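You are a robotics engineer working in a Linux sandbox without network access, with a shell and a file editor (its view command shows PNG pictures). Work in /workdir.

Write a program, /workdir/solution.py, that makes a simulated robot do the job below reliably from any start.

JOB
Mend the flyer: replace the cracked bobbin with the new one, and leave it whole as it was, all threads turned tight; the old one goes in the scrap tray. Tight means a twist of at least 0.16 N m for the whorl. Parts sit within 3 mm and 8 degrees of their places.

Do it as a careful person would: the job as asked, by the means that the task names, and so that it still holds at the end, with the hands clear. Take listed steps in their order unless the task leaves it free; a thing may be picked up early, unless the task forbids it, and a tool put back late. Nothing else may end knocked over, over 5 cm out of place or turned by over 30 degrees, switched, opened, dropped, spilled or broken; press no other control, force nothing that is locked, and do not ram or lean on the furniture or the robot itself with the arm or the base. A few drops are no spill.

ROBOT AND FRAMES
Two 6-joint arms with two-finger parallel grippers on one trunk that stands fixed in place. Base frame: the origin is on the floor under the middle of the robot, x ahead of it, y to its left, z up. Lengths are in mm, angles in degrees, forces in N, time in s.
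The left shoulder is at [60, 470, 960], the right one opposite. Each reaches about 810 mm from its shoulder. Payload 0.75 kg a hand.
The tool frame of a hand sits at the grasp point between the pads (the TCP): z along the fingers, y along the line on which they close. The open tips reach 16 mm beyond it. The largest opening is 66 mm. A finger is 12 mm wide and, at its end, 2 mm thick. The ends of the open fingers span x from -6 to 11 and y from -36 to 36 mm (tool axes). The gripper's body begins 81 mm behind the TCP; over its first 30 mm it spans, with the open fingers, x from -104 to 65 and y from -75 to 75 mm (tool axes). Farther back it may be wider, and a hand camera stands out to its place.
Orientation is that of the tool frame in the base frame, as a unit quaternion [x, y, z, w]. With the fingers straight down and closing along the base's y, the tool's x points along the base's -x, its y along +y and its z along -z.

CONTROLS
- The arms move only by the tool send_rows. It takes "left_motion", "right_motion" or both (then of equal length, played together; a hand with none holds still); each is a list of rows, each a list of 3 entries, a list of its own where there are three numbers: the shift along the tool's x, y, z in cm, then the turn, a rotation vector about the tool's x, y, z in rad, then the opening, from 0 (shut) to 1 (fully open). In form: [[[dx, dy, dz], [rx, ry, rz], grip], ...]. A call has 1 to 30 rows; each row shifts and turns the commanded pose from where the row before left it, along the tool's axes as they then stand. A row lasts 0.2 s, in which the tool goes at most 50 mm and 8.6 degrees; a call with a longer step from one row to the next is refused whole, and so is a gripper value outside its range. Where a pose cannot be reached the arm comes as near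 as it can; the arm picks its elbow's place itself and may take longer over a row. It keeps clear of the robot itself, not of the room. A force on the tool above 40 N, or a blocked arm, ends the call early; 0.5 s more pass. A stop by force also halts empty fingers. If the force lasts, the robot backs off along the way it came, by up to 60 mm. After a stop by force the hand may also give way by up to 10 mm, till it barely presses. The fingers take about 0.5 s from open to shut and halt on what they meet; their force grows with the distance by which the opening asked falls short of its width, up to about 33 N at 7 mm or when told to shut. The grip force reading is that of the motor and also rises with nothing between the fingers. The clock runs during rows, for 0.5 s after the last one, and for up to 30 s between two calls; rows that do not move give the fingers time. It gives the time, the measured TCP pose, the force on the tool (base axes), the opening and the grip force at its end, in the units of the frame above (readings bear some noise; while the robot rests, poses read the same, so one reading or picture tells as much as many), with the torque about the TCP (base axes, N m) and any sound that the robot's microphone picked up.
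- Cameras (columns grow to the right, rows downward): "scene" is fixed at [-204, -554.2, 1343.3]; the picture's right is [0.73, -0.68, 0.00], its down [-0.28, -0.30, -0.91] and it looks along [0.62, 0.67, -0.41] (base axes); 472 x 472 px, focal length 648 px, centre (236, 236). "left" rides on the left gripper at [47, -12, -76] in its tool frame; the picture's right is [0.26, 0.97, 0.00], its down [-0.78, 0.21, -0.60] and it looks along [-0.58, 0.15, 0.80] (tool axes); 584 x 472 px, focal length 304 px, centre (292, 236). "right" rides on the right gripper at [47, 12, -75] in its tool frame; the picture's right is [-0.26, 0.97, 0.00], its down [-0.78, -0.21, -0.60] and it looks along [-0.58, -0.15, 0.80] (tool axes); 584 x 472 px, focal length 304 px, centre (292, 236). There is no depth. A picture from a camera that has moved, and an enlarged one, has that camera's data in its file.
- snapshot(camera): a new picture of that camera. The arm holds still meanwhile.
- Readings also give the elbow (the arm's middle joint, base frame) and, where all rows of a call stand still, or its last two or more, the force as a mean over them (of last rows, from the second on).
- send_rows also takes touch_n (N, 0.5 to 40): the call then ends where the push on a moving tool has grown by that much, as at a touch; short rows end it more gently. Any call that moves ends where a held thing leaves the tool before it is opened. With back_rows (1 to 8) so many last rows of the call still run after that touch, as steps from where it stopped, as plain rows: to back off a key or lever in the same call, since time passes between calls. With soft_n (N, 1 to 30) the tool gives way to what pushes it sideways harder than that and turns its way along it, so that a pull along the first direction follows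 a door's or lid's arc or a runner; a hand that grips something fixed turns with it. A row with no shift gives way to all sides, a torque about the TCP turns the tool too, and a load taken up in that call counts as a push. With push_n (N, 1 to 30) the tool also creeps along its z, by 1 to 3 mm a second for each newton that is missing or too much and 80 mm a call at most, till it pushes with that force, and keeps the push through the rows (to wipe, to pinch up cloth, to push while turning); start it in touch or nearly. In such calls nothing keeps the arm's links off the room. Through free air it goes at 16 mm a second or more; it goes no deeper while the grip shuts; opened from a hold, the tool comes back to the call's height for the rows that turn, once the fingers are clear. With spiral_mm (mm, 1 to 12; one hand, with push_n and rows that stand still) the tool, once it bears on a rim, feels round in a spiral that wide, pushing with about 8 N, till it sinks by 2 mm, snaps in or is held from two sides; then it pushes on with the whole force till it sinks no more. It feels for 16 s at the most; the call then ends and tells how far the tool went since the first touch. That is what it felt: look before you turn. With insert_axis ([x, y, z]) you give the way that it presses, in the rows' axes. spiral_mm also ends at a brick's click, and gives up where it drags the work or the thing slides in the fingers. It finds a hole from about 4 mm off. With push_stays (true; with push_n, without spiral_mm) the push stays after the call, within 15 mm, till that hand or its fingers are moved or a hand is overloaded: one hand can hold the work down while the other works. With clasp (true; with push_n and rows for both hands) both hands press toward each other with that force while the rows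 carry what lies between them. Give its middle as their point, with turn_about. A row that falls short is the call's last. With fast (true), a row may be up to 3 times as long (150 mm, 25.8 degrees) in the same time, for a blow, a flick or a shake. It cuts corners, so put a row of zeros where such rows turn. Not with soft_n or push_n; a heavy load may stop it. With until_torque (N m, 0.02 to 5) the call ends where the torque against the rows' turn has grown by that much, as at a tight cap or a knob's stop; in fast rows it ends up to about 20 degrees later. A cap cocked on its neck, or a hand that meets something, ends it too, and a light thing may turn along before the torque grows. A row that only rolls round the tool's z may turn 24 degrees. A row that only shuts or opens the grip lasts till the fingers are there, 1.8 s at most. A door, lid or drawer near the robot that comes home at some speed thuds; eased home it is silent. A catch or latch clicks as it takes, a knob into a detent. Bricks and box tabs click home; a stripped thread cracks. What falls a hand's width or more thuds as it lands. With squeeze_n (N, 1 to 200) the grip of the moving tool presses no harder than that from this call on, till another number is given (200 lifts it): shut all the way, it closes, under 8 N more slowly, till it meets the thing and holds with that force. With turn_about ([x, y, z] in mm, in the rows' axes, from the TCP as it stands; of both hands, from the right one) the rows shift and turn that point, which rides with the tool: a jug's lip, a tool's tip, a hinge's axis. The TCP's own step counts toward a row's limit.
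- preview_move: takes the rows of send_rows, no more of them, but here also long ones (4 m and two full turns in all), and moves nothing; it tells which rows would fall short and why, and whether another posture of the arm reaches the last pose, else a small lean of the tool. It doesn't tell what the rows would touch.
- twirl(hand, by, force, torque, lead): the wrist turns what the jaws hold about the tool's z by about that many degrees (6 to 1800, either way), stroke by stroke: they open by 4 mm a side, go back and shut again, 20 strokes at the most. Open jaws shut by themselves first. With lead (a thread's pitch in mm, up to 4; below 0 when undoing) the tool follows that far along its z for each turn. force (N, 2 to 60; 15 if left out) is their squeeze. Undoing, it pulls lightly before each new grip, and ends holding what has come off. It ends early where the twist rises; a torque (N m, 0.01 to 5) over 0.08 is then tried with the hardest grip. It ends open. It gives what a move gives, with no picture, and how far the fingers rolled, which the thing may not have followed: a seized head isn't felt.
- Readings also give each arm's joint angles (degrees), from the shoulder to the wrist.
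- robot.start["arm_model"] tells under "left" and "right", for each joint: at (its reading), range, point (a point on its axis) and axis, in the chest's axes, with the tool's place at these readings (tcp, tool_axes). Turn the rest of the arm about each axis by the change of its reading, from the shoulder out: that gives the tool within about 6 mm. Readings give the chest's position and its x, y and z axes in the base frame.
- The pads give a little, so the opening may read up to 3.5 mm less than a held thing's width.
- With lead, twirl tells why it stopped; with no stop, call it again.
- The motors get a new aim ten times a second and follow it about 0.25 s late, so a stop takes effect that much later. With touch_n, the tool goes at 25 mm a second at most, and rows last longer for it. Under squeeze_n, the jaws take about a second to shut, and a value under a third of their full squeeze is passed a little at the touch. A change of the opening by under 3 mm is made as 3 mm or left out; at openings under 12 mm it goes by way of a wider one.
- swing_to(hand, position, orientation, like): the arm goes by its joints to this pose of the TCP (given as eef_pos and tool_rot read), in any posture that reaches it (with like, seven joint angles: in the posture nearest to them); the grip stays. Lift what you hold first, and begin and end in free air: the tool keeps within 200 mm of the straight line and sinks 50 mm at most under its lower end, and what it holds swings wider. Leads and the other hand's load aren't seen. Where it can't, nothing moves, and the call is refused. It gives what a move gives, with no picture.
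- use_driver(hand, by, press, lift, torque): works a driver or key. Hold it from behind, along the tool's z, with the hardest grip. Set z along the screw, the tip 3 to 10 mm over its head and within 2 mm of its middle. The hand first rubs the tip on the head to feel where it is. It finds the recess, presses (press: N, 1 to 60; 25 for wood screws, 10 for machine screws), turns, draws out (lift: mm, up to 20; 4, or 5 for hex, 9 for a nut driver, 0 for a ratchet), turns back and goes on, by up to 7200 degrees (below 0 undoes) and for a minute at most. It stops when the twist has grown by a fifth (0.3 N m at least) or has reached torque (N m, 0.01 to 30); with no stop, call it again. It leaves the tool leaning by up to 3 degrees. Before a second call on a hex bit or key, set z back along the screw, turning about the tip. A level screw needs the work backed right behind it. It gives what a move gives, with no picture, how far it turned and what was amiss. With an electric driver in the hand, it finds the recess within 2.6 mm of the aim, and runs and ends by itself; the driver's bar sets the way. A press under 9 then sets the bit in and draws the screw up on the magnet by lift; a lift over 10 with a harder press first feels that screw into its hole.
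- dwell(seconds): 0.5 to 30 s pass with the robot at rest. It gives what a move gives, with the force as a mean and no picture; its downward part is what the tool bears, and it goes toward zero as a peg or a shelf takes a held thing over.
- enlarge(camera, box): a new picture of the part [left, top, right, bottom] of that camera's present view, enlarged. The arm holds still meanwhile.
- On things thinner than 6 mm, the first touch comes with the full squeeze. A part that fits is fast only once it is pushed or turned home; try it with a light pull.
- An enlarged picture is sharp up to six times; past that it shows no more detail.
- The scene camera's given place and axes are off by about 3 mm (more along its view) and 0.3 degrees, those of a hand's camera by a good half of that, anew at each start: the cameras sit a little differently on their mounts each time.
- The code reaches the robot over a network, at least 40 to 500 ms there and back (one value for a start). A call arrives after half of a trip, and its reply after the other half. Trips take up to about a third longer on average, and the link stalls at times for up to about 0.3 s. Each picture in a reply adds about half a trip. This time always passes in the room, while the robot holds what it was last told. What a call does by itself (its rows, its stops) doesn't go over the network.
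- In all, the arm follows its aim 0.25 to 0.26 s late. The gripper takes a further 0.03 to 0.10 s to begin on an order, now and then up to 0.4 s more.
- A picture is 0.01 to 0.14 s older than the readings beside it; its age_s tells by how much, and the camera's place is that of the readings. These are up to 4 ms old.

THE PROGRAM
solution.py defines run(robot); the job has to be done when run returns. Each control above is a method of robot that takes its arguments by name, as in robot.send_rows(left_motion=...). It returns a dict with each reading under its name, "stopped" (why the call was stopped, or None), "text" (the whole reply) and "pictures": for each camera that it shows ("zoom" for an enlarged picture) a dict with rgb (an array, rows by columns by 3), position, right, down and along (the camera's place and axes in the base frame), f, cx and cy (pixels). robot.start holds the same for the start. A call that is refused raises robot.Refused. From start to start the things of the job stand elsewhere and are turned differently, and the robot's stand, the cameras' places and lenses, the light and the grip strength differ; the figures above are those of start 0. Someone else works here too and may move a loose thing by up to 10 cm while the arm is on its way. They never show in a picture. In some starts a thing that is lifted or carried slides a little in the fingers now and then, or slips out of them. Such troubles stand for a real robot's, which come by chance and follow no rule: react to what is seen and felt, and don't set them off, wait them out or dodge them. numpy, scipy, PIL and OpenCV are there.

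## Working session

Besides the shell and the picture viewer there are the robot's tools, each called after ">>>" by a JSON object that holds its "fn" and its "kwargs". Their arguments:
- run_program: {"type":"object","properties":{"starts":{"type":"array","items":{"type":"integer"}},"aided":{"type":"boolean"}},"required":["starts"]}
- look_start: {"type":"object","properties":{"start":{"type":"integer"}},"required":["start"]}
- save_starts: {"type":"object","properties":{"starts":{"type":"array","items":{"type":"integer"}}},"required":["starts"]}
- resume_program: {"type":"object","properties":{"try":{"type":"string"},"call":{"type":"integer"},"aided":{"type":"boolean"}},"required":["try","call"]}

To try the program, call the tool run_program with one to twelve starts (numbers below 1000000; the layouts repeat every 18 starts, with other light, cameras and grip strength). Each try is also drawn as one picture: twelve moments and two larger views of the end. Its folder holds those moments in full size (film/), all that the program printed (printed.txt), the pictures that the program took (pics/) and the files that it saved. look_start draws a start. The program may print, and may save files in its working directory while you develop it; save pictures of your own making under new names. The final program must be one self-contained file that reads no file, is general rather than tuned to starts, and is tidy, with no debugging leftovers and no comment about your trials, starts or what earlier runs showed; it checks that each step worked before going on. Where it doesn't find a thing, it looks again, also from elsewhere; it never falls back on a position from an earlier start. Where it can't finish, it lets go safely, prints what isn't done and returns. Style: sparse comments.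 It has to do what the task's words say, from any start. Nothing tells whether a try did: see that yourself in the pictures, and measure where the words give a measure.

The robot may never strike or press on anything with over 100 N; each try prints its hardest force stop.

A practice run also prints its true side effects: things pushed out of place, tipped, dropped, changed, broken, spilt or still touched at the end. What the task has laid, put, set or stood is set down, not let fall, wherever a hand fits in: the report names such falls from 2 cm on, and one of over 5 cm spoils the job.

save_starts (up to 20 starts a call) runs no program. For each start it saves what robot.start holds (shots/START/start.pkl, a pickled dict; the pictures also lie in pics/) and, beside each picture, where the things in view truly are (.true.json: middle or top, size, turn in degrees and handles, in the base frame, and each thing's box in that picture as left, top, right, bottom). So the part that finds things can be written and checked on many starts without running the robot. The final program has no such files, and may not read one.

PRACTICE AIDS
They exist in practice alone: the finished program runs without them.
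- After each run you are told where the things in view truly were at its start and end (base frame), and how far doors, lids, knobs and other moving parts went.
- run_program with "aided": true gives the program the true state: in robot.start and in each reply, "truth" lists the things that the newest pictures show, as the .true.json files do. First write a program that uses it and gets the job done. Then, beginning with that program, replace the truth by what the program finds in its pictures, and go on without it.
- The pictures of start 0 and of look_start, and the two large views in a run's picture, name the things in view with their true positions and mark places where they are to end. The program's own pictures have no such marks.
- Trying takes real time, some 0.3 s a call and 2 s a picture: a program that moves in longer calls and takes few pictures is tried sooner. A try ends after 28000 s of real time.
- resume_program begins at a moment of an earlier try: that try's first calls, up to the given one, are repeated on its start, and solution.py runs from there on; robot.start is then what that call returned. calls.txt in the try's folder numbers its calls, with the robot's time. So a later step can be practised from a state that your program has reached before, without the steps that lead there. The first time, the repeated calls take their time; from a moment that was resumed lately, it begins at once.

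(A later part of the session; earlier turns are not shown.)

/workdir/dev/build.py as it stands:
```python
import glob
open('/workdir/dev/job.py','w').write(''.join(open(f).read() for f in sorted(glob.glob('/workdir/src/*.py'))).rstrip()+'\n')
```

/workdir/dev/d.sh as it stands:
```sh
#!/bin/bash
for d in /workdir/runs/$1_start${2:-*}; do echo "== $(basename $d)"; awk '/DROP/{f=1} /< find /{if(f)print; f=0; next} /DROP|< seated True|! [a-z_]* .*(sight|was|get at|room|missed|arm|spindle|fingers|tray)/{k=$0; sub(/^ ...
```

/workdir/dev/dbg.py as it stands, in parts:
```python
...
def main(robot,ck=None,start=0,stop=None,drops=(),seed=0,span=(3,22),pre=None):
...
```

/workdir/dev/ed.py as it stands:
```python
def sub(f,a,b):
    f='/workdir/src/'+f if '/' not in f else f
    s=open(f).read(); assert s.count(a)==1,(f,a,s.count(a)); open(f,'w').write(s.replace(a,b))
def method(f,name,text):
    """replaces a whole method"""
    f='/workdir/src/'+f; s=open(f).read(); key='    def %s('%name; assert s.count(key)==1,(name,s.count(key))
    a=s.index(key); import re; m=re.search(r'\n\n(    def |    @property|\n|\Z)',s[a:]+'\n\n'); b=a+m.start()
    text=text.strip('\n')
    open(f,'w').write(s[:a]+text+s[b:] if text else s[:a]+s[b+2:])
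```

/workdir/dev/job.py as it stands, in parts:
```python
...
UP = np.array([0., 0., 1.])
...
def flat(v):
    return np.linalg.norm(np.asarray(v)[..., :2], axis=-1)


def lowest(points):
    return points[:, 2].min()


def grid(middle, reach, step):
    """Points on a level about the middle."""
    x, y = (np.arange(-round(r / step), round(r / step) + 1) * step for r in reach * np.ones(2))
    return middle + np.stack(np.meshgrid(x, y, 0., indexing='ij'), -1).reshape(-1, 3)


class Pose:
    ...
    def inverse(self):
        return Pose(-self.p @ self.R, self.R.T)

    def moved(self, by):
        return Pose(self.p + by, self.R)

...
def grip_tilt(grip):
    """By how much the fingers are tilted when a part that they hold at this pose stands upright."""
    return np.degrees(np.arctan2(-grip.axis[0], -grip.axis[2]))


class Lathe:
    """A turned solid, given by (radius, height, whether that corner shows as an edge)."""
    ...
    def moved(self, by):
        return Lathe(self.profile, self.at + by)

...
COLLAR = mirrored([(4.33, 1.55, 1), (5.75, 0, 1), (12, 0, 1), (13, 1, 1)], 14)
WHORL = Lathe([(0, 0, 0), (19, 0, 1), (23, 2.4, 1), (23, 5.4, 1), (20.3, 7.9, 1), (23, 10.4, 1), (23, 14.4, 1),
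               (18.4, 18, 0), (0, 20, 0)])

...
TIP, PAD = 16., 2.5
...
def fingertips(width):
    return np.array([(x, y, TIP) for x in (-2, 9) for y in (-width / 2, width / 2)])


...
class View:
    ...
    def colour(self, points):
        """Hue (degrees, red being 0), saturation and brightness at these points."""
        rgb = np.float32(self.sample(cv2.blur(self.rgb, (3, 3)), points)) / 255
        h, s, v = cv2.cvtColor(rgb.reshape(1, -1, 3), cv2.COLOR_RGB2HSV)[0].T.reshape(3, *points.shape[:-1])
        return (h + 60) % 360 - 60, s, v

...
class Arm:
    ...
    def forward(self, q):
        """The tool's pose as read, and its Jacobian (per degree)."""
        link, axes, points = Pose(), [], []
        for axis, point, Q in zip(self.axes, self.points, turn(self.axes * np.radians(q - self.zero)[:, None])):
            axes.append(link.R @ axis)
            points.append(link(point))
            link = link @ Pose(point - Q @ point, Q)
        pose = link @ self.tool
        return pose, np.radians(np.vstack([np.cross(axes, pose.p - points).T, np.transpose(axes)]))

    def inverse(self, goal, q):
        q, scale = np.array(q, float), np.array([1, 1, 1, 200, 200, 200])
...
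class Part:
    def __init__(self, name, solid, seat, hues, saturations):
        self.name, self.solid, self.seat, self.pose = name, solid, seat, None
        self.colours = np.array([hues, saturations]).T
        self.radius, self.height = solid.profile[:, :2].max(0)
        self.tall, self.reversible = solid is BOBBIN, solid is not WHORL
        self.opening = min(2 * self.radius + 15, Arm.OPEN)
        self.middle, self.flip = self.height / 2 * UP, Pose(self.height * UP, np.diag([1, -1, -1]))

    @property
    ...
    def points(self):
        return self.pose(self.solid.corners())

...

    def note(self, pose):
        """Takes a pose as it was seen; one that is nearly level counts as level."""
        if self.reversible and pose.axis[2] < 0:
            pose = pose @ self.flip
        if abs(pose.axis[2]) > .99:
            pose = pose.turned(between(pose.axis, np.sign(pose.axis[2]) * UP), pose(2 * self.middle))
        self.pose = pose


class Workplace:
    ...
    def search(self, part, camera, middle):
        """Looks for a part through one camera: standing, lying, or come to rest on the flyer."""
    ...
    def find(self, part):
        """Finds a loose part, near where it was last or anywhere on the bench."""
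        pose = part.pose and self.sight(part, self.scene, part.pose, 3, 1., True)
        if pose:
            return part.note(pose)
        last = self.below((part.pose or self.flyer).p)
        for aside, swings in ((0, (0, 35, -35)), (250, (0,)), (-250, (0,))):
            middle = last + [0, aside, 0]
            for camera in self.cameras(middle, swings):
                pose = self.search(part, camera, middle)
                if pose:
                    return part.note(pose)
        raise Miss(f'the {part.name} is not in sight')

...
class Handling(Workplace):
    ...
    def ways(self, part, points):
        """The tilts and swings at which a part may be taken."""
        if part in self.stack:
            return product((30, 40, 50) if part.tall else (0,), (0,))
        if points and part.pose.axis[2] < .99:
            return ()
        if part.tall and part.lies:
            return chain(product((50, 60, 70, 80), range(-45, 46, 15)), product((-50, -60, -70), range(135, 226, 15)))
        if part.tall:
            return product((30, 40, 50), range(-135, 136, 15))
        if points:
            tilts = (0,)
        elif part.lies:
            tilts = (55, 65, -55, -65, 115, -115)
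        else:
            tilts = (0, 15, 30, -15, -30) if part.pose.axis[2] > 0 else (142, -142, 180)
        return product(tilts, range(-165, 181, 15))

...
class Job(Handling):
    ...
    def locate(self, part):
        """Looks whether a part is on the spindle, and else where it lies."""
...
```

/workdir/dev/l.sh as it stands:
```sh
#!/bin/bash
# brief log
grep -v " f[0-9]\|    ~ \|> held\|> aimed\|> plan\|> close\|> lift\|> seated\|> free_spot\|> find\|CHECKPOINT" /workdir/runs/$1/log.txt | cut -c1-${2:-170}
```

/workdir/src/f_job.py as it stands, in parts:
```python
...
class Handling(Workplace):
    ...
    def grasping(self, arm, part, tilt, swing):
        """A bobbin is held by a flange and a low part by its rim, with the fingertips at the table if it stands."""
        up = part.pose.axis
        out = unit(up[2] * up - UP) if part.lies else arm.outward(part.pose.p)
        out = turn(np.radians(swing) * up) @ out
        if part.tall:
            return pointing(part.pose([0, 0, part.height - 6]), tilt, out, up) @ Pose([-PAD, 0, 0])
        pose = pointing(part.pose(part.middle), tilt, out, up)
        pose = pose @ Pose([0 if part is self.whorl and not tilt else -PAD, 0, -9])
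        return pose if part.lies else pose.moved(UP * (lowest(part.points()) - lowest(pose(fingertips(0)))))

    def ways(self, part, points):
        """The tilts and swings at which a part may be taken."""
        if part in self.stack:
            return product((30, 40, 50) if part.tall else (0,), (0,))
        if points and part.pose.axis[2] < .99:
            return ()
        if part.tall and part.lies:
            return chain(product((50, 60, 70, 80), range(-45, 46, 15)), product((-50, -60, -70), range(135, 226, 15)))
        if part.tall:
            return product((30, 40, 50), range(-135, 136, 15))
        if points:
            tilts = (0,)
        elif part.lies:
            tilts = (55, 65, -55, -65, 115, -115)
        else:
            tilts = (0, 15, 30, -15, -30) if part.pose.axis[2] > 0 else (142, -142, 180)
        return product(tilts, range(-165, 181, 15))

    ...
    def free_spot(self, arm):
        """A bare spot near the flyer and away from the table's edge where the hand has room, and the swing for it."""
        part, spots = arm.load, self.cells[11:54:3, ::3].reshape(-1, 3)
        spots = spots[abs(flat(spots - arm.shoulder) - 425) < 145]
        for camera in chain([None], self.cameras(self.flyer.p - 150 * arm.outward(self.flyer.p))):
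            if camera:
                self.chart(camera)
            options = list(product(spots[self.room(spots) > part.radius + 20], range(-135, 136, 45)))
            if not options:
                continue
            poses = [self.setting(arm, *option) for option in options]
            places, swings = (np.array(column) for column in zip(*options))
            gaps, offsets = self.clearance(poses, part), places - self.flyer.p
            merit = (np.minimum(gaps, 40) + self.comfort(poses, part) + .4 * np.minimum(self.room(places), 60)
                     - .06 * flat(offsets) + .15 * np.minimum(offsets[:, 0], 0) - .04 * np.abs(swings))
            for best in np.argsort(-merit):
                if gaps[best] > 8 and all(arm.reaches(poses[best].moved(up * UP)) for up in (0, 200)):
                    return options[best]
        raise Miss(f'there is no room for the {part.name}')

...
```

View /workdir/pics/m.png

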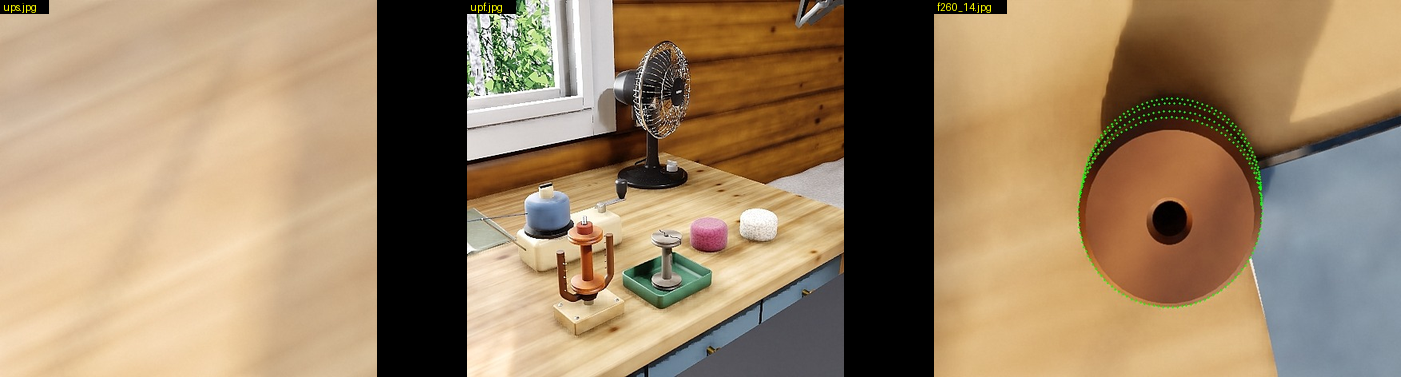

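```bash
cd /workdir; cp -r src src_v3; python3 - <<'E'
import sys; sys.path.insert(0,'dev')
from ed import *
sub('e_job.py',"""        self.middle, self.flip = self.height / 2 * UP, Pose(self.height * UP, np.diag([1, -1, -1]))
""","""        rims = solid.profile[solid.profile[:, 0] == self.radius, 1]
        self.middle, self.flip = self.height / 2 * UP, Pose((rims[0] + rims[-1]) * UP, np.diag([1, -1, -1]))
""")
sub('e_job.py',"""    def note(self, pose):
        \"\"\"Takes a pose as""","""    def right_way(self, view, pose):
        \"\"\"The pose or its reverse: a blind bore shows as a dark spot only if it faces the camera.\"\"\"
        facing, averted = sorted((pose, pose @ self.flip), key=lambda end: end.inverse()(view.eye)[2])
        value = view.colour(facing(grid(0 * UP, 9, 9)))[2]
        return facing if value[4] < .7 * np.delete(value, 4).min() else averted

    def note(self, pose):
        \"\"\"Takes a pose as""")
sub('e_job.py',"""                        return pose

    def find(self""","""                        return pose if part.reversible else part.right_way(view, pose)

    def find(self""")
sub('e_job.py',"""                pose = self.search(part, camera, middle)
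                if pose:""","""                pose = (camera.arm or part.reversible) and self.search(part, camera, middle)
                if pose:""")
sub('f_job.py',"else (142, -142, 180)","else (142,)")
sub('b_shapes.py',"""WHORL = Lathe([(0, 0, 0), (19, 0, 1), (23, 2.4, 1), (23, 5.4, 1), (20.3, 7.9, 1), (23, 10.4, 1), (23, 14.4, 1),
               (18.4, 18, 0), (0, 20, 0)])""","""WHORL = Lathe([(0, 0, 0), (19, 0, 1), (23, 2.4, 1), (23, 5.4, 1), (20.3, 7.9, 1), (23, 10.4, 1), (23, 14.4, 1),
               (18.4, 18, 0), (0, 20, 0)])""")
E
python3 dev/build.py; cat > solution.py <<'E'
import sys; sys.path.insert(0,'/workdir/dev')
import dbg
from job import *
def pre(J):
    J.whorl.flip=Pose(16.8*UP,np.diag([1,-1,-1]))
    J.locate(J.whorl)
def run(robot):
    dbg.main(robot,ck='/workdir/runs/046_start156/ck_u.pkl',start=6,pre=pre)
E
```

```text
(no output)
```

>>> {"fn": "resume_program", "kwargs": {"try": "046_start156", "call": 239, "aided": true}}

```text
start 156: the program ran to its end; ended at 575 s after 146 calls; force stops 0; side effects: none; picture: runs/048_start156/film.png
truly, at the start (base frame, mm): new bobbin middle [489.0, 151.0, 830.0], turned -175.0 degrees; leather collar middle [430.0, 60.0, 945.0], turned -90.0 degrees; whorl middle [430.0, 60.0, 963.0], turned -90.0 degrees; cracked bobbin middle [430.0, 60.0, 888.0], turned -90.0 degrees; scrap tray inside top [415.0, -105.0, 784.0], turned -90.0 degrees; scrap tray middle [415.0, -105.0, 795.0], turned -90.0 degrees; cake of yarn middle [480.0, -285.0, 807.0], turned -90.0 degrees
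truly, at the end (base frame, mm): new bobbin middle [430.0, 59.0, 888.0], turned -141.0 degrees; leather collar middle [430.0, 60.0, 945.0], turned -120.0 degrees; whorl middle [405.0, 123.0, 803.0], turned -178.0 degrees; cracked bobbin middle [416.0, -105.0, 834.0], turned -73.0 degrees; scrap tray inside top [415.0, -105.0, 784.0], turned -90.0 degrees
truly, parts that move: fourth handwork table drawer slides from 0 (shut) to 340 (open) mm: 0 at the start, 0 to 0 on the way, 0 at the end; yarn winder crank turns from 0 (shut) to 360 (open) degrees: 0 at the start, 0 to 0 on the way, 0 at the end; fifth handwork table drawer slides from 0 (shut) to 340 (open) mm: 0 at the start, 0 to 0 on the way, 0 at the end
Trying again: the left arm stopped in row 5 (left hand): the held thing left the tool; the commanded pose is now the measured one.
Trying again: no hand can get at the whorl.
Trying again: no hand can get at the whorl.
Trying again: no hand can get at the whorl.
GIVE UP no hand can get at the whorl
```

```bash
cd /workdir; grep -v "~\| f[0-9]" runs/048_start156/log.txt | cut -c1-200 | head -90
```

```text
[241 356s] > locate whorl
[243 360s] > seated whorl left 8.0
[245 360s] < seated False
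[248 367s] > find whorl
[256 370s] < find [356.39 301.   791.48] [-0. -0. -1.] ([362.0, 306.0, 790.0], 99.0, 180)
[256 370s] ==== STEP 6 screw the whorl on tight
[256 370s] > screw_on 
[256 370s] > take whorl [427.   60.2 954.4]
[256 370s] > plan whorl 
[256 370s] < plan None
[256 370s] > take whorl
[256 370s] > plan whorl 
[256 370s] < plan ('left', (142, 180))
[259 382s] > aimed left whorl 142.0 180.0 6.0
[260 382s] < aimed tool off [ -0.16  -6.73 -69.51]
[261 384s] > aimed left whorl 142.0 180.0 2.0
[262 384s] < aimed tool off [ -1.1    1.44 -31.  ]
[265 388s] > aimed left whorl 142.0 180.0 2.0
[266 388s] < aimed tool off [-0.42  0.02 -2.13]
[266 388s] > close left whorl
[267 390s] < close w 44.3 grip N 32.9 (array([-0.82, -0.22, 17.47]), array([ 0.5 ,  0.01, -0.87]))
[267 390s] > lift left
[269 392s] < lift w 44.3 grip N 32.8 (array([10.24, -0.06,  1.76]), array([-0.6 ,  0.01,  0.8 ]))
[269 392s] > park left
[269 392s] > free_spot left
[269 392s] < free_spot (array([431.97, 150.23, 781.93]), -45)
[272 400s] > stand left [432.  150.2 781.9] -45.0
[284 409s] < stand [435.51 145.07 807.  ] [ 0.25 -0.93 -0.26] ([432.0, 148.0, 803.0], 4.0, 90)
[284 409s] > plan whorl 
[284 409s] < plan None
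[284 409s] > take whorl
[284 409s] > plan whorl 
[284 409s] < plan ('left', (-115, 150))
[289 436s] > aimed left whorl -115.0 150.0 6.0
[290 436s] < aimed tool off [ 19.66   4.35 -64.94]
[291 438s] > aimed left whorl -115.0 150.0 2.0
[292 438s] < aimed tool off [  0.55   0.16 -31.9 ]
[293 440s] > close left whorl
[294 442s] < close w 43.7 grip N 32.8 (array([ 9.01, -0.19,  2.47]), array([-0.59, -0.  ,  0.81]))
[294 442s] > lift left
[296 444s] < lift w 43.7 grip N 32.5 (array([-8.21,  0.93,  7.6 ]), array([0.91, 0.01, 0.42]))
[296 444s] > park left
[296 444s] > free_spot left
[296 444s] < free_spot (array([431.97, 135.23, 781.93]), 135)
[298 449s] > stand left [432.  135.2 781.9] 135.0
[308 458s] < stand [440.58 123.98 808.8 ] [-0.01 -1.    0.01] ([439.0, 122.0, 803.0], 0.0, 90)
[308 458s] > plan whorl 
[308 458s] < plan None
[308 458s] > take whorl
[308 458s] > plan whorl 
[308 458s] < plan ('left', (115, -30))
[312 478s] > aimed left whorl 115.0 -30.0 6.0
[313 478s] < aimed tool off [ -2.33   2.82 -68.65]
[314 480s] > aimed left whorl 115.0 -30.0 2.0
[315 480s] < aimed tool off [  0.08   0.04 -30.92]
[316 482s] > close left whorl
[317 484s] < close w 44.7 grip N 32.7 (array([-7.81,  0.4 ,  7.65]), array([0.91, 0.01, 0.42]))
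[317 484s] > lift left
[318 486s] STOP stopped in row 5 (left hand): the held thing left the tool; the commanded pose is now the measured one
[319 486s] ! lift the left arm stopped in row 5 (left hand): the held thing left the tool; the commanded pose is now the measured one
[319 486s] ! take the left arm stopped in row 5 (left hand): the held thing left the tool; the commanded pose is now the measured one
[319 486s] ! screw_on the left arm stopped in row 5 (left hand): the held thing left the tool; the commanded pose is now the measured one
[319 486s] > let_go 
[323 494s] > locate whorl
[325 498s] > seated whorl left 8.0
[327 498s] < seated False
[330 506s] > find whorl
[352 524s] < find [402.1  124.61 803.81] [ 0.01 -1.    0.  ] ([405.0, 123.0, 803.0], -178.0, 90)
[352 524s] > screw_on 
[352 524s] > take whorl [427.   60.2 954.4]
[352 524s] > plan whorl 
[352 524s] < plan None
[352 524s] > take whorl
[352 524s] > plan whorl 
[352 524s] < plan None
[352 524s] ! take no hand can get at the whorl
[352 524s] ! take no hand can get at the whorl
[352 524s] ! screw_on no hand can get at the whorl
[352 524s] > let_go 
[355 537s] > locate whorl
[357 540s] > seated whorl left 8.0
[359 540s] < seated False
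[362 547s] > find whorl
[363 547s] < find [400.82 124.28 806.22] [ 0.01 -1.   -0.01] ([405.0, 123.0, 803.0], -178.0, 90)
[363 547s] > screw_on 
[363 547s] > take whorl [427.   60.2 954.4]
[363 547s] > plan whorl 
[363 547s] < plan None
[363 547s] > take whorl
[363 547s] > plan whorl 
```

```bash
cd /workdir; python3 - <<'E'
import sys; sys.path.insert(0,'dev')
from ed import *
sub('f_job.py',"(55, 65, -55, -65, 115, -115)","(55, 65, 80, -55, -65, -80)")
sub('f_job.py',"""        pose = pose @ Pose([0 if part is self.whorl and not tilt else -PAD, 0, -9])
        return pose if part.lies else pose.moved(UP * (lowest(part.points()) - lowest(pose(fingertips(0)))))""",
"""        if part.lies:
            return pose @ Pose([-PAD, 0, part.radius / 2 - TIP])
        pose = pose @ Pose([0 if part is self.whorl and not tilt else -PAD, 0, -9])
        return pose.moved(UP * (lowest(part.points()) - lowest(pose(fingertips(0)))))""")
sub('f_job.py',"""        spots = spots[abs(flat(spots - arm.shoulder) - 425) < 145]
""","""        apart = 170 if grip_tilt(arm.grip) > 90 else 0  # a part left on its edge has to be taken again from the side
        spots = spots[(abs(flat(spots - arm.shoulder) - 425) < 145) & (flat(spots - self.flyer.p) > apart)]
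""")
E
python3 dev/build.py
```

```text
(no output)
```

>>> {"fn": "resume_program", "kwargs": {"try": "046_start156", "call": 239, "aided": true}}

```text
start 156: the program ran to its end; ended at 601 s after 153 calls; force stops 0; side effects: none; picture: runs/049_start156/film.png
truly, at the start (base frame, mm): new bobbin middle [489.0, 151.0, 830.0], turned -175.0 degrees; leather collar middle [430.0, 60.0, 945.0], turned -90.0 degrees; whorl middle [430.0, 60.0, 963.0], turned -90.0 degrees; cracked bobbin middle [430.0, 60.0, 888.0], turned -90.0 degrees; scrap tray inside top [415.0, -105.0, 784.0], turned -90.0 degrees; scrap tray middle [415.0, -105.0, 795.0], turned -90.0 degrees; cake of yarn middle [480.0, -285.0, 807.0], turned -90.0 degrees
truly, at the end (base frame, mm): new bobbin middle [430.0, 59.0, 888.0], turned -141.0 degrees; leather collar middle [430.0, 60.0, 945.0], turned -120.0 degrees; whorl middle [430.0, 60.0, 963.0], turned 145.0 degrees; cracked bobbin middle [416.0, -105.0, 834.0], turned -73.0 degrees; scrap tray inside top [415.0, -105.0, 784.0], turned -90.0 degrees
truly, parts that move: fourth handwork table drawer slides from 0 (shut) to 340 (open) mm: 0 at the start, 0 to 0 on the way, 0 at the end; yarn winder crank turns from 0 (shut) to 360 (open) degrees: 0 at the start, 0 to 0 on the way, 0 at the end; fifth handwork table drawer slides from 0 (shut) to 340 (open) mm: 0 at the start, 0 to 0 on the way, 0 at the end
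DONE
```

```bash
cd /workdir; dev/l.sh 049_start156 | grep -v "aimed" | head -50
```

```text
[241 356s] > locate whorl
[245 360s] < seated False
[256 370s] < find [356.49 301.23 791.43] [-0. -0. -1.] ([362.0, 306.0, 790.0], 99.0, 180)
[256 370s] ==== STEP 6 screw the whorl on tight
[256 370s] > screw_on 
[256 370s] > take whorl [427.   60.2 954.4]
[256 370s] < plan None
[256 370s] > take whorl
[256 370s] < plan ('left', (142, 180))
[268 391s] < close w 44.5 grip N 32.7 (array([-0.82, -0.22, 17.47]), array([ 0.5 ,  0.01, -0.87]))
[270 393s] < lift w 44.5 grip N 33.1 (array([11.11,  0.25,  2.23]), array([-0.61, -0.02,  0.8 ]))
[270 393s] > park left
[270 393s] < free_spot (array([461.97, 240.23, 781.93]), 45)
[273 401s] > stand left [462.  240.2 781.9] 45.0
[283 410s] < stand [462.2  237.2  804.18] [ 0.97  0.24 -0.  ] ([463.0, 230.0, 803.0], 103.0, 90)
[283 410s] < plan None
[283 410s] > take whorl
[283 410s] < plan ('left', (80, 0))
[292 434s] < close w 44.1 grip N 32.9 (array([9.38, 0.31, 1.72]), array([-0.61, -0.01,  0.79]))
[294 436s] < lift w 44.1 grip N 33.3 (array([12.95, -0.15,  7.03]), array([-0.99,  0.  , -0.17]))
[294 436s] > park left
[294 436s] < free_spot (array([506.97, 210.23, 781.93]), 0)
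[296 442s] > stand left [507.  210.2 781.9] 0.0
[303 451s] < stand [488.74 210.88 791.33] [-0. -0.  1.] ([489.0, 207.0, 790.0], 39.0, 0)
[303 451s] < plan ('left', (0, 30))
[316 475s] < close w 43.9 grip N 33.7 (array([12.15, -0.05,  7.53]), array([-0.99,  0.  , -0.17]))
[318 477s] < lift w 43.9 grip N 33.0 (array([ 0.93,  0.1 , 16.36]), array([-0.01,  0.02, -1.  ]))
[318 477s] > slip_on left 119.5 160.0
[322 485s] < held [  1.36  -0.47 152.31] [-0.06  0.07  1.  ] grip [ 0.59  0.37 17.12] [-0.07  0.   -1.  ]
[325 487s] < held [  0.03   0.6  137.1 ] [-0.04  0.04  1.  ] grip [ 0.29  0.3  17.2 ] [-0.06  0.   -1.  ]
[329 492s] < held [ -0.01   0.37 119.51] [-0. -0.  1.] grip [ 0.08  0.94 17.42] [-0.04 -0.01 -1.  ]
[336 509s] < close w 44.7 grip N 33.1 (array([ 0.08,  0.94, 17.42]), array([-0.04, -0.01, -1.  ]))
[343 527s] < close w 43.5 grip N 33.0 (array([ 0.08,  0.94, 17.42]), array([-0.04, -0.01, -1.  ]))
[350 544s] < close w 44.7 grip N 32.7 (array([ 0.08,  0.94, 17.42]), array([-0.04, -0.01, -1.  ]))
[357 561s] < close w 43.5 grip N 32.9 (array([ 0.08,  0.94, 17.42]), array([-0.04, -0.01, -1.  ]))
[359 567s] STOP stopped in row 22 (left hand): the torque grew by the amount asked; the commanded pose is now the measured one
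[360 568s] > tighten left
[374 581s] < close w 44.5 grip N 33.9 (array([ 0.08,  0.94, 17.42]), array([-0.04, -0.01, -1.  ]))
[382 588s] < tighten 0.2652272540415067
[389 594s] < seated True
[389 594s] ==== DONE
[389 594s] > let_go 
```

```bash
cd /workdir; cat > solution.py <<'E'
import sys; sys.path.insert(0,'/workdir/dev')
import dbg
def run(robot):
    dbg.main(robot,drops=(1,2,5,6),seed=3,span=(5,20))
E
```

```text
(no output)
```

>>> {"fn": "run_program", "kwargs": {"starts": [165,166,167,168,169,170], "aided": true}}

```text
start 165: the program ran to its end; ended at 753 s after 390 calls; force stops 0; side effects: none; picture: runs/050_start165/film.png
truly, at the start (base frame, mm): new bobbin middle [514.0, 252.0, 830.0], turned 18.0 degrees; leather collar middle [430.0, 60.0, 945.0], turned -90.0 degrees; whorl middle [430.0, 60.0, 963.0], turned -90.0 degrees; cracked bobbin middle [430.0, 60.0, 888.0], turned -90.0 degrees; scrap tray inside top [415.0, -105.0, 784.0], turned -90.0 degrees; scrap tray middle [415.0, -105.0, 795.0], turned -90.0 degrees; cake of yarn middle [480.0, -285.0, 807.0], turned -90.0 degrees
truly, at the end (base frame, mm): new bobbin middle [429.0, 60.0, 888.0], turned -7.0 degrees; leather collar middle [430.0, 60.0, 945.0], turned -47.0 degrees; whorl middle [430.0, 60.0, 963.0], turned 165.0 degrees; cracked bobbin middle [408.0, -109.0, 834.0], turned -76.0 degrees; scrap tray inside top [415.0, -105.0, 784.0], turned -90.0 degrees
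truly, parts that move: yarn winder crank turns from 0 (shut) to 360 (open) degrees: 0 at the start, 0 to 0 on the way, 0 at the end; fifth handwork table drawer slides from 0 (shut) to 340 (open) mm: 0 at the start, 0 to 0 on the way, 0 at the end; fourth handwork table drawer slides from 0 (shut) to 340 (open) mm: 0 at the start, 0 to 0 on the way, 0 at the end; last handwork table drawer slides from 0 (shut) to 340 (open) mm: 0 at the start, 0 to 0 on the way, 0 at the end
Trying again: dropped for practice.
Trying again: dropped for practice.
Trying again: dropped for practice.
Trying again: dropped for practice.
DONE

start 166: the program ran to its end; ended at 473 s after 258 calls; force stops 5, the hardest at 65 N; side effects: none; picture: runs/050_start166/film.png
truly, at the start (base frame, mm): new bobbin middle [558.0, 207.0, 830.0], turned 14.0 degrees; leather collar middle [430.0, 160.0, 945.0], turned -90.0 degrees; whorl middle [430.0, 160.0, 963.0], turned -90.0 degrees; cracked bobbin middle [430.0, 160.0, 888.0], turned -90.0 degrees; scrap tray inside top [415.0, -5.0, 784.0], turned -90.0 degrees; scrap tray middle [415.0, -5.0, 795.0], turned -90.0 degrees; cake of yarn middle [480.0, -185.0, 807.0], turned -90.0 degrees; yarn winder crank middle [650.0, -65.0, 882.0], turned to 0.0 degrees (shut 0.0, open 360.0); woven place mat middle [510.0, 474.0, 781.0], its own corners [[661.0, 418.0, 781.0], [660.0, 420.0, 783.0], [363.0, 422.0, 783.0], [361.0, 421.0, 781.0]], 52% lying open; cake of yarn middle [440.0, -305.0, 807.0], turned -90.0 degrees
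truly, at the end (base frame, mm): new bobbin middle [430.0, 160.0, 888.0], turned 35.0 degrees; leather collar middle [577.0, 131.0, 787.0], turned 43.0 degrees; whorl middle [392.0, 440.0, 793.0], turned 41.0 degrees; cracked bobbin middle [421.0, -3.0, 834.0], turned -78.0 degrees; scrap tray inside top [415.0, -5.0, 784.0], turned -90.0 degrees
truly, parts that move: yarn winder crank turns from 0 (shut) to 360 (open) degrees: 0 at the start, 0 to 0 on the way, 0 at the end; fifth handwork table drawer slides from 0 (shut) to 340 (open) mm: 0 at the start, 0 to 0 on the way, 0 at the end; fourth handwork table drawer slides from 0 (shut) to 340 (open) mm: 0 at the start, 0 to 0 on the way, 0 at the end; last handwork table drawer slides from 0 (shut) to 340 (open) mm: 0 at the start, 0 to 0 on the way, 0 at the end
Trying again: dropped for practice.
Trying again: dropped for practice.
Trying again: the left arm stopped in row 5 (left hand): the force on the tool passed its limit at 40 N (the readings are from after the stop); the commanded pose is now the measured one.
Trying again: the left arm stopped in row 4 (left hand): the force on the tool passed its limit at 65 N (the readings are from after the stop); the commanded pose is now the measured one.
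Trying again: the left arm stopped in row 4 (left hand): the force on the tool passed its limit at 50 N (the readings are from after the stop); the commanded pose is now the measured one.
Trying again: the left arm stopped in row 4 (left hand): the force on the tool passed its limit at 56 N (the readings are from after the stop); the commanded pose is now the measured one.
GIVE UP the left arm stopped in row 4 (left hand): the force on the tool passed its limit at 45 N (the readings are from after the stop); the commanded pose is now the measured one

start 167: the program ran to its end; ended at 739 s after 534 calls; force stops 0; side effects: flyer whorl on the floor; picture: runs/050_start167/film.png
truly, at the start (base frame, mm): new bobbin middle [471.0, 244.0, 830.0], turned 177.0 degrees; leather collar middle [430.0, 110.0, 945.0], turned -90.0 degrees; whorl middle [430.0, 110.0, 963.0], turned -90.0 degrees; cracked bobbin middle [430.0, 110.0, 888.0], turned -90.0 degrees; scrap tray inside top [415.0, -55.0, 784.0], turned -90.0 degrees; cake of yarn middle [440.0, -355.0, 807.0], turned -90.0 degrees
truly, at the end (base frame, mm): new bobbin middle [471.0, 244.0, 830.0], turned 177.0 degrees; leather collar middle [430.0, 110.0, 945.0], turned -90.0 degrees; cracked bobbin middle [430.0, 110.0, 888.0], turned -90.0 degrees; scrap tray inside top [415.0, -55.0, 784.0], turned -90.0 degrees
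truly, parts that move: yarn winder crank turns from 0 (shut) to 360 (open) degrees: 0 at the start, 0 to 0 on the way, 0 at the end; fifth handwork table drawer slides from 0 (shut) to 340 (open) mm: 0 at the start, 0 to 0 on the way, 0 at the end; fourth handwork table drawer slides from 0 (shut) to 340 (open) mm: 0 at the start, 0 to 0 on the way, 0 at the end
Trying again: dropped for practice.
Trying again: the whorl is not in sight.
Trying again: the whorl is not in sight.
Trying again: the whorl is not in sight.
GIVE UP the whorl is not in sight

start 168: the program ran to its end; ended at 708 s after 500 calls; force stops 0; side effects: none; picture: runs/050_start168/film.png
truly, at the start (base frame, mm): new bobbin middle [578.0, 196.0, 830.0], turned 30.0 degrees; leather collar middle [430.0, 60.0, 945.0], turned -90.0 degrees; whorl middle [430.0, 60.0, 963.0], turned -90.0 degrees; cracked bobbin middle [430.0, 60.0, 888.0], turned -90.0 degrees; scrap tray inside top [415.0, -105.0, 784.0], turned -90.0 degrees; scrap tray middle [415.0, -105.0, 795.0], turned -90.0 degrees; cake of yarn middle [480.0, -285.0, 807.0], turned -90.0 degrees
truly, at the end (base frame, mm): new bobbin middle [430.0, 59.0, 888.0], turned -8.0 degrees; leather collar middle [405.0, -86.0, 891.0], turned -73.0 degrees; whorl middle [434.0, 198.0, 790.0], turned 27.0 degrees; cracked bobbin middle [412.0, -104.0, 834.0], turned -75.0 degrees; scrap tray inside top [415.0, -105.0, 784.0], turned -90.0 degrees
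truly, parts that move: yarn winder crank turns from 0 (shut) to 360 (open) degrees: 0 at the start, 0 to 0 on the way, 0 at the end; fifth handwork table drawer slides from 0 (shut) to 340 (open) mm: 0 at the start, 0 to 0 on the way, 0 at the end; fourth handwork table drawer slides from 0 (shut) to 340 (open) mm: 0 at the start, 0 to 0 on the way, 0 at the end; third handwork table drawer slides from 0 (shut) to 340 (open) mm: 0 at the start, 0 to 0 on the way, 0 at the end; last handwork table drawer slides from 0 (shut) to 340 (open) mm: 0 at the start, 0 to 0 on the way, 0 at the end
Trying again: dropped for practice.
Trying again: dropped for practice.
Trying again: the collar is not where it was.
Trying again: no hand can get at the collar.
Trying again: the collar is not where it was.
Trying again: the collar is not in sight.
GIVE UP the collar is not in sight

start 169: the program ran to its end; ended at 465 s after 260 calls; force stops 0; side effects: flyer collar on the floor; picture: runs/050_start169/film.png
truly, at the start (base frame, mm): new bobbin middle [398.0, 182.0, 830.0], turned -9.0 degrees; leather collar middle [430.0, 60.0, 945.0], turned -90.0 degrees; whorl middle [430.0, 60.0, 963.0], turned -90.0 degrees; cracked bobbin middle [430.0, 60.0, 888.0], turned -90.0 degrees; scrap tray inside top [415.0, -105.0, 784.0], turned -90.0 degrees; scrap tray middle [415.0, -105.0, 795.0], turned -90.0 degrees; cake of yarn middle [480.0, -285.0, 807.0], turned -90.0 degrees; woven place mat middle [510.0, 374.0, 781.0], its own corners [[661.0, 318.0, 781.0], [660.0, 320.0, 783.0], [363.0, 322.0, 783.0], [361.0, 321.0, 781.0]], 52% lying open; yarn winder crank middle [650.0, -165.0, 882.0], turned to 0.0 degrees (shut 0.0, open 360.0)
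truly, at the end (base frame, mm): new bobbin middle [429.0, 60.0, 888.0], turned -16.0 degrees; whorl middle [481.0, 318.0, 791.0], turned -17.0 degrees; cracked bobbin middle [414.0, -108.0, 834.0], turned -74.0 degrees; scrap tray inside top [415.0, -105.0, 784.0], turned -90.0 degrees
truly, parts that move: yarn winder crank turns from 0 (shut) to 360 (open) degrees: 0 at the start, 0 to 0 on the way, 0 at the end; fifth handwork table drawer slides from 0 (shut) to 340 (open) mm: 0 at the start, 0 to 0 on the way, 0 at the end; fourth handwork table drawer slides from 0 (shut) to 340 (open) mm: 0 at the start, 0 to 0 on the way, 0 at the end
Trying again: dropped for practice.
Trying again: dropped for practice.
Trying again: the collar is not where it was.
Trying again: the collar is not where it was.
Trying again: the collar is not where it was.
Trying again: the collar is not where it was.
GIVE UP the collar is not where it was

start 170: the program ran to its end; ended at 424 s after 259 calls; force stops 5, the hardest at 47 N; side effects: none; picture: runs/050_start170/film.png
truly, at the start (base frame, mm): new bobbin middle [509.0, 249.0, 830.0], turned -46.0 degrees; leather collar middle [430.0, 160.0, 945.0], turned -90.0 degrees; whorl middle [430.0, 160.0, 963.0], turned -90.0 degrees; cracked bobbin middle [430.0, 160.0, 888.0], turned -90.0 degrees; scrap tray inside top [415.0, -5.0, 784.0], turned -90.0 degrees; cake of yarn middle [440.0, -305.0, 807.0], turned -90.0 degrees
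truly, at the end (base frame, mm): new bobbin middle [430.0, 160.0, 888.0], turned -3.0 degrees; leather collar middle [643.0, 180.0, 792.0], turned -49.0 degrees; whorl middle [390.0, 356.0, 790.0], turned 5.0 degrees; cracked bobbin middle [418.0, -1.0, 834.0], turned -79.0 degrees; scrap tray inside top [415.0, -5.0, 784.0], turned -90.0 degrees
truly, parts that move: yarn winder crank turns from 0 (shut) to 360 (open) degrees: 0 at the start, 0 to 0 on the way, 0 at the end; fifth handwork table drawer slides from 0 (shut) to 340 (open) mm: 0 at the start, 0 to 0 on the way, 0 at the end; fourth handwork table drawer slides from 0 (shut) to 340 (open) mm: 0 at the start, 0 to 0 on the way, 0 at the end; last handwork table drawer slides from 0 (shut) to 340 (open) mm: 0 at the start, 0 to 0 on the way, 0 at the end
Trying again: dropped for practice.
Trying again: dropped for practice.
Trying again: the left arm stopped in row 3 (left hand): the force on the tool passed its limit at 47 N (the readings are from after the stop); the commanded pose is now the measured one.
Trying again: the left arm stopped in row 3 (left hand): the force on the tool passed its limit at 40 N (the readings are from after the stop); the commanded pose is now the measured one.
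Trying again: the left arm stopped in row 4 (left hand): the force on the tool passed its limit at 44 N (the readings are from after the stop); the commanded pose is now the measured one.
Trying again: the left arm stopped in row 4 (left hand): the force on the tool passed its limit at 43 N (the readings are from after the stop); the commanded pose is now the measured one.
GIVE UP the left arm stopped in row 3 (left hand): the force on the tool passed its limit at 40 N (the readings are from after the stop); the commanded pose is now the measured one
```

```bash
cd /workdir; dev/d.sh 050
```

```text
== 050_start165
[64 142s] DROP whorl at [ 425.15   79.47 1004.84]
[81 171s] < find [469.29 279.54 787.59] [-0.  0. -1.] ([464.0, 284.0, 790.0], 78.0, 180)
[96 202s] DROP collar at [419.86  91.54 999.09]
[111 226s] < find [363.39 117.26 784.36] [ 0. -0.  1.] ([361.0, 119.0, 787.0], 130.0, 180)
[112 226s] < plan ('left', (40, 0))
[171 341s] < seated True
[171 341s] < plan None
[171 341s] < plan ('left', (-30, -150))
[188 378s] DROP collar at [ 374.58  122.62 1003.22]
[207 406s] < find [337.11 106.8  789.95] [-0.99  0.13  0.  ] ([334.0, 109.0, 792.0], 83.0, 90)
[207 406s] < plan None
[207 406s] < plan ('left', (-55, 180))
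[259 501s] < seated True
[259 501s] < plan None
[259 501s] < plan ('left', (142, -135))
[277 536s] DROP whorl at [477.61 232.04 981.88]
[297 563s] < find [438.35 220.97 786.57] [ 0. -0.  1.] ([440.0, 229.0, 790.0], 43.0, 0)
[387 744s] < seated True
== 050_start166
[65 137s] DROP whorl at [ 430.53  265.11 1006.27]
[82 162s] < find [400.62 442.65 791.31] [ 0. -0.  1.] ([392.0, 440.0, 793.0], 41.0, 3)
[97 191s] DROP collar at [445.97 238.06 997.66]
[112 212s] < find [584.69 136.18 785.81] [-0. -0.  1.] ([577.0, 131.0, 787.0], 43.0, 180)
[132 251s] < plan ('left', (50, -30))
[172 315s] < seated True
[179 332s] ! take the left arm stopped in row 5 (left hand): the force on the tool passed its limit at 40 N (the readings are
[190 351s] < find [584.01 132.85 787.57] [0. 0. 1.] ([577.0, 131.0, 787.0], 43.0, 180)
[198 365s] ! take the left arm stopped in row 4 (left hand): the force on the tool passed its limit at 65 N (the readings are
[209 384s] < find [584.32 134.37 786.75] [0. 0. 1.] ([577.0, 131.0, 787.0], 43.0, 180)
[217 398s] ! take the left arm stopped in row 4 (left hand): the force on the tool passed its limit at 50 N (the readings are
[228 418s] < find [583.2  128.89 789.64] [0. 0. 1.] ([577.0, 131.0, 787.0], 43.0, 180)
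[236 432s] ! take the left arm stopped in row 4 (left hand): the force on the tool passed its limit at 56 N (the readings are
[247 451s] < find [582.99 128.08 790.07] [ 0. -0.  1.] ([577.0, 131.0, 787.0], 43.0, 180)
[255 465s] ! take the left arm stopped in row 4 (left hand): the force on the tool passed its limit at 45 N (the readings are
== 050_start167
[67 126s] DROP whorl at [ 412.76  171.35 1010.74]
[184 275s] ! find the whorl is not in sight
== 050_start168
[76 148s] DROP whorl at [ 435.79  256.57 1007.75]
[96 172s] < find [430.07 190.64 790.86] [ 0. -0.  1.] ([434.0, 198.0, 790.0], 27.0, 0)
[114 203s] DROP collar at [ 422.43  156.43 1001.54]
[132 223s] < find [429.41  80.4  945.43] [-0. -0.  1.] ([428.0, 80.0, 945.0], -88.0, 0)
[133 223s] < plan ('left', (40, 0))
[152 264s] < plan ('left', (30, 15))
[191 320s] < seated True
[196 330s] ! aimed the collar is not where it was
[262 411s] < find [ 460.53 -153.54  794.24] [0.99 0.15 0.  ] ([405.0, -86.0, 891.0], -73.0, 0)
[262 411s] < plan None
[262 411s] < plan None
[262 411s] ! take no hand can get at the collar
[362 531s] < find [585.94 294.47 796.75] [-0.84  0.54  0.  ] ([405.0, -86.0, 891.0], -73.0, 0)
[362 531s] < plan None
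[362 531s] < plan ('left', (55, 0))
[368 551s] ! aimed the collar is not where it was
[431 622s] ! find the collar is not in sight
== 050_start169
[70 142s] DROP whorl at [504.68 252.49 912.1 ]
[97 186s] < find [480.8  316.8  788.79] [-0.    0.18 -0.98] ([481.0, 318.0, 791.0], -17.0, 168)
[114 220s] DROP collar at [449.68 114.91 997.74]
[130 241s] < find [392.68 301.99 791.67] [-1.    0.02  0.01] ([241.0, 94.0, 13.0], -71.0, 180)
[189 342s] < seated True
[189 342s] < plan None
[189 342s] < plan ('left', (-55, 180))
[194 354s] ! aimed the collar is not where it was
[208 373s] < find [443.57 262.9  792.79] [-1.    0.07  0.01] ([241.0, 94.0, 13.0], -71.0, 180)
[208 373s] < plan None
[208 373s] < plan ('left', (-55, 180))
[223 401s] < find [443.62 262.6  792.91] [-1.    0.08  0.01] ([241.0, 94.0, 13.0], -71.0, 180)
[223 401s] < plan None
[223 401s] < plan ('left', (-55, 180))
[238 426s] < find [443.62 262.57 792.87] [-1.    0.08  0.01] ([241.0, 94.0, 13.0], -71.0, 180)
[238 426s] < plan None
[238 426s] < plan ('left', (-55, 180))
[253 452s] < find [443.63 262.49 793.06] [-1.    0.08  0.01] ([241.0, 94.0, 13.0], -71.0, 180)
[253 452s] < plan None
[253 452s] < plan ('left', (-55, 180))
== 050_start170
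[61 118s] DROP whorl at [393.19 355.47 861.  ]
[81 142s] < find [401.25 365.08 790.57] [ 0. -0.  1.] ([390.0, 356.0, 790.0], 5.0, 0)
[96 168s] DROP collar at [444.51 199.06 999.96]
[114 187s] < find [645.48 181.27 794.45] [-0.75 -0.66  0.  ] ([643.0, 180.0, 792.0], -49.0, 90)
[134 225s] < plan ('left', (30, -60))
[181 292s] < seated True
[181 292s] < plan None
[181 292s] < plan ('left', (-65, -165))
[188 308s] ! take the left arm stopped in row 3 (left hand): the force on the tool passed its limit at 47 N (the readings are
[199 325s] < find [646.78 180.03 793.6 ] [-0.75 -0.66  0.  ] ([643.0, 180.0, 792.0], -49.0, 90)
[199 325s] < plan None
[199 325s] < plan ('left', (-65, -165))
[205 335s] ! take the left arm stopped in row 3 (left hand): the force on the tool passed its limit at 40 N (the readings are
[216 352s] < find [646.02 180.74 794.1 ] [-0.75 -0.66  0.  ] ([643.0, 180.0, 792.0], -49.0, 90)
[216 352s] < plan None
[216 352s] < plan ('left', (-65, -165))
[222 363s] ! take the left arm stopped in row 4 (left hand): the force on the tool passed its limit at 44 N (the readings are
[233 380s] < find [646.24 180.54 793.96] [-0.75 -0.66  0.  ] ([643.0, 180.0, 792.0], -49.0, 90)
[233 380s] < plan None
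[233 380s] < plan ('left', (-65, -165))
[239 390s] ! take the left arm stopped in row 4 (left hand): the force on the tool passed its limit at 43 N (the readings are
[250 407s] < find [646.18 180.61 794.  ] [-0.75 -0.66  0.  ] ([643.0, 180.0, 792.0], -49.0, 90)
[250 407s] < plan None
[250 407s] < plan ('left', (-65, -165))
[256 418s] ! take the left arm stopped in row 3 (left hand): the force on the tool passed its limit at 40 N (the readings are
```

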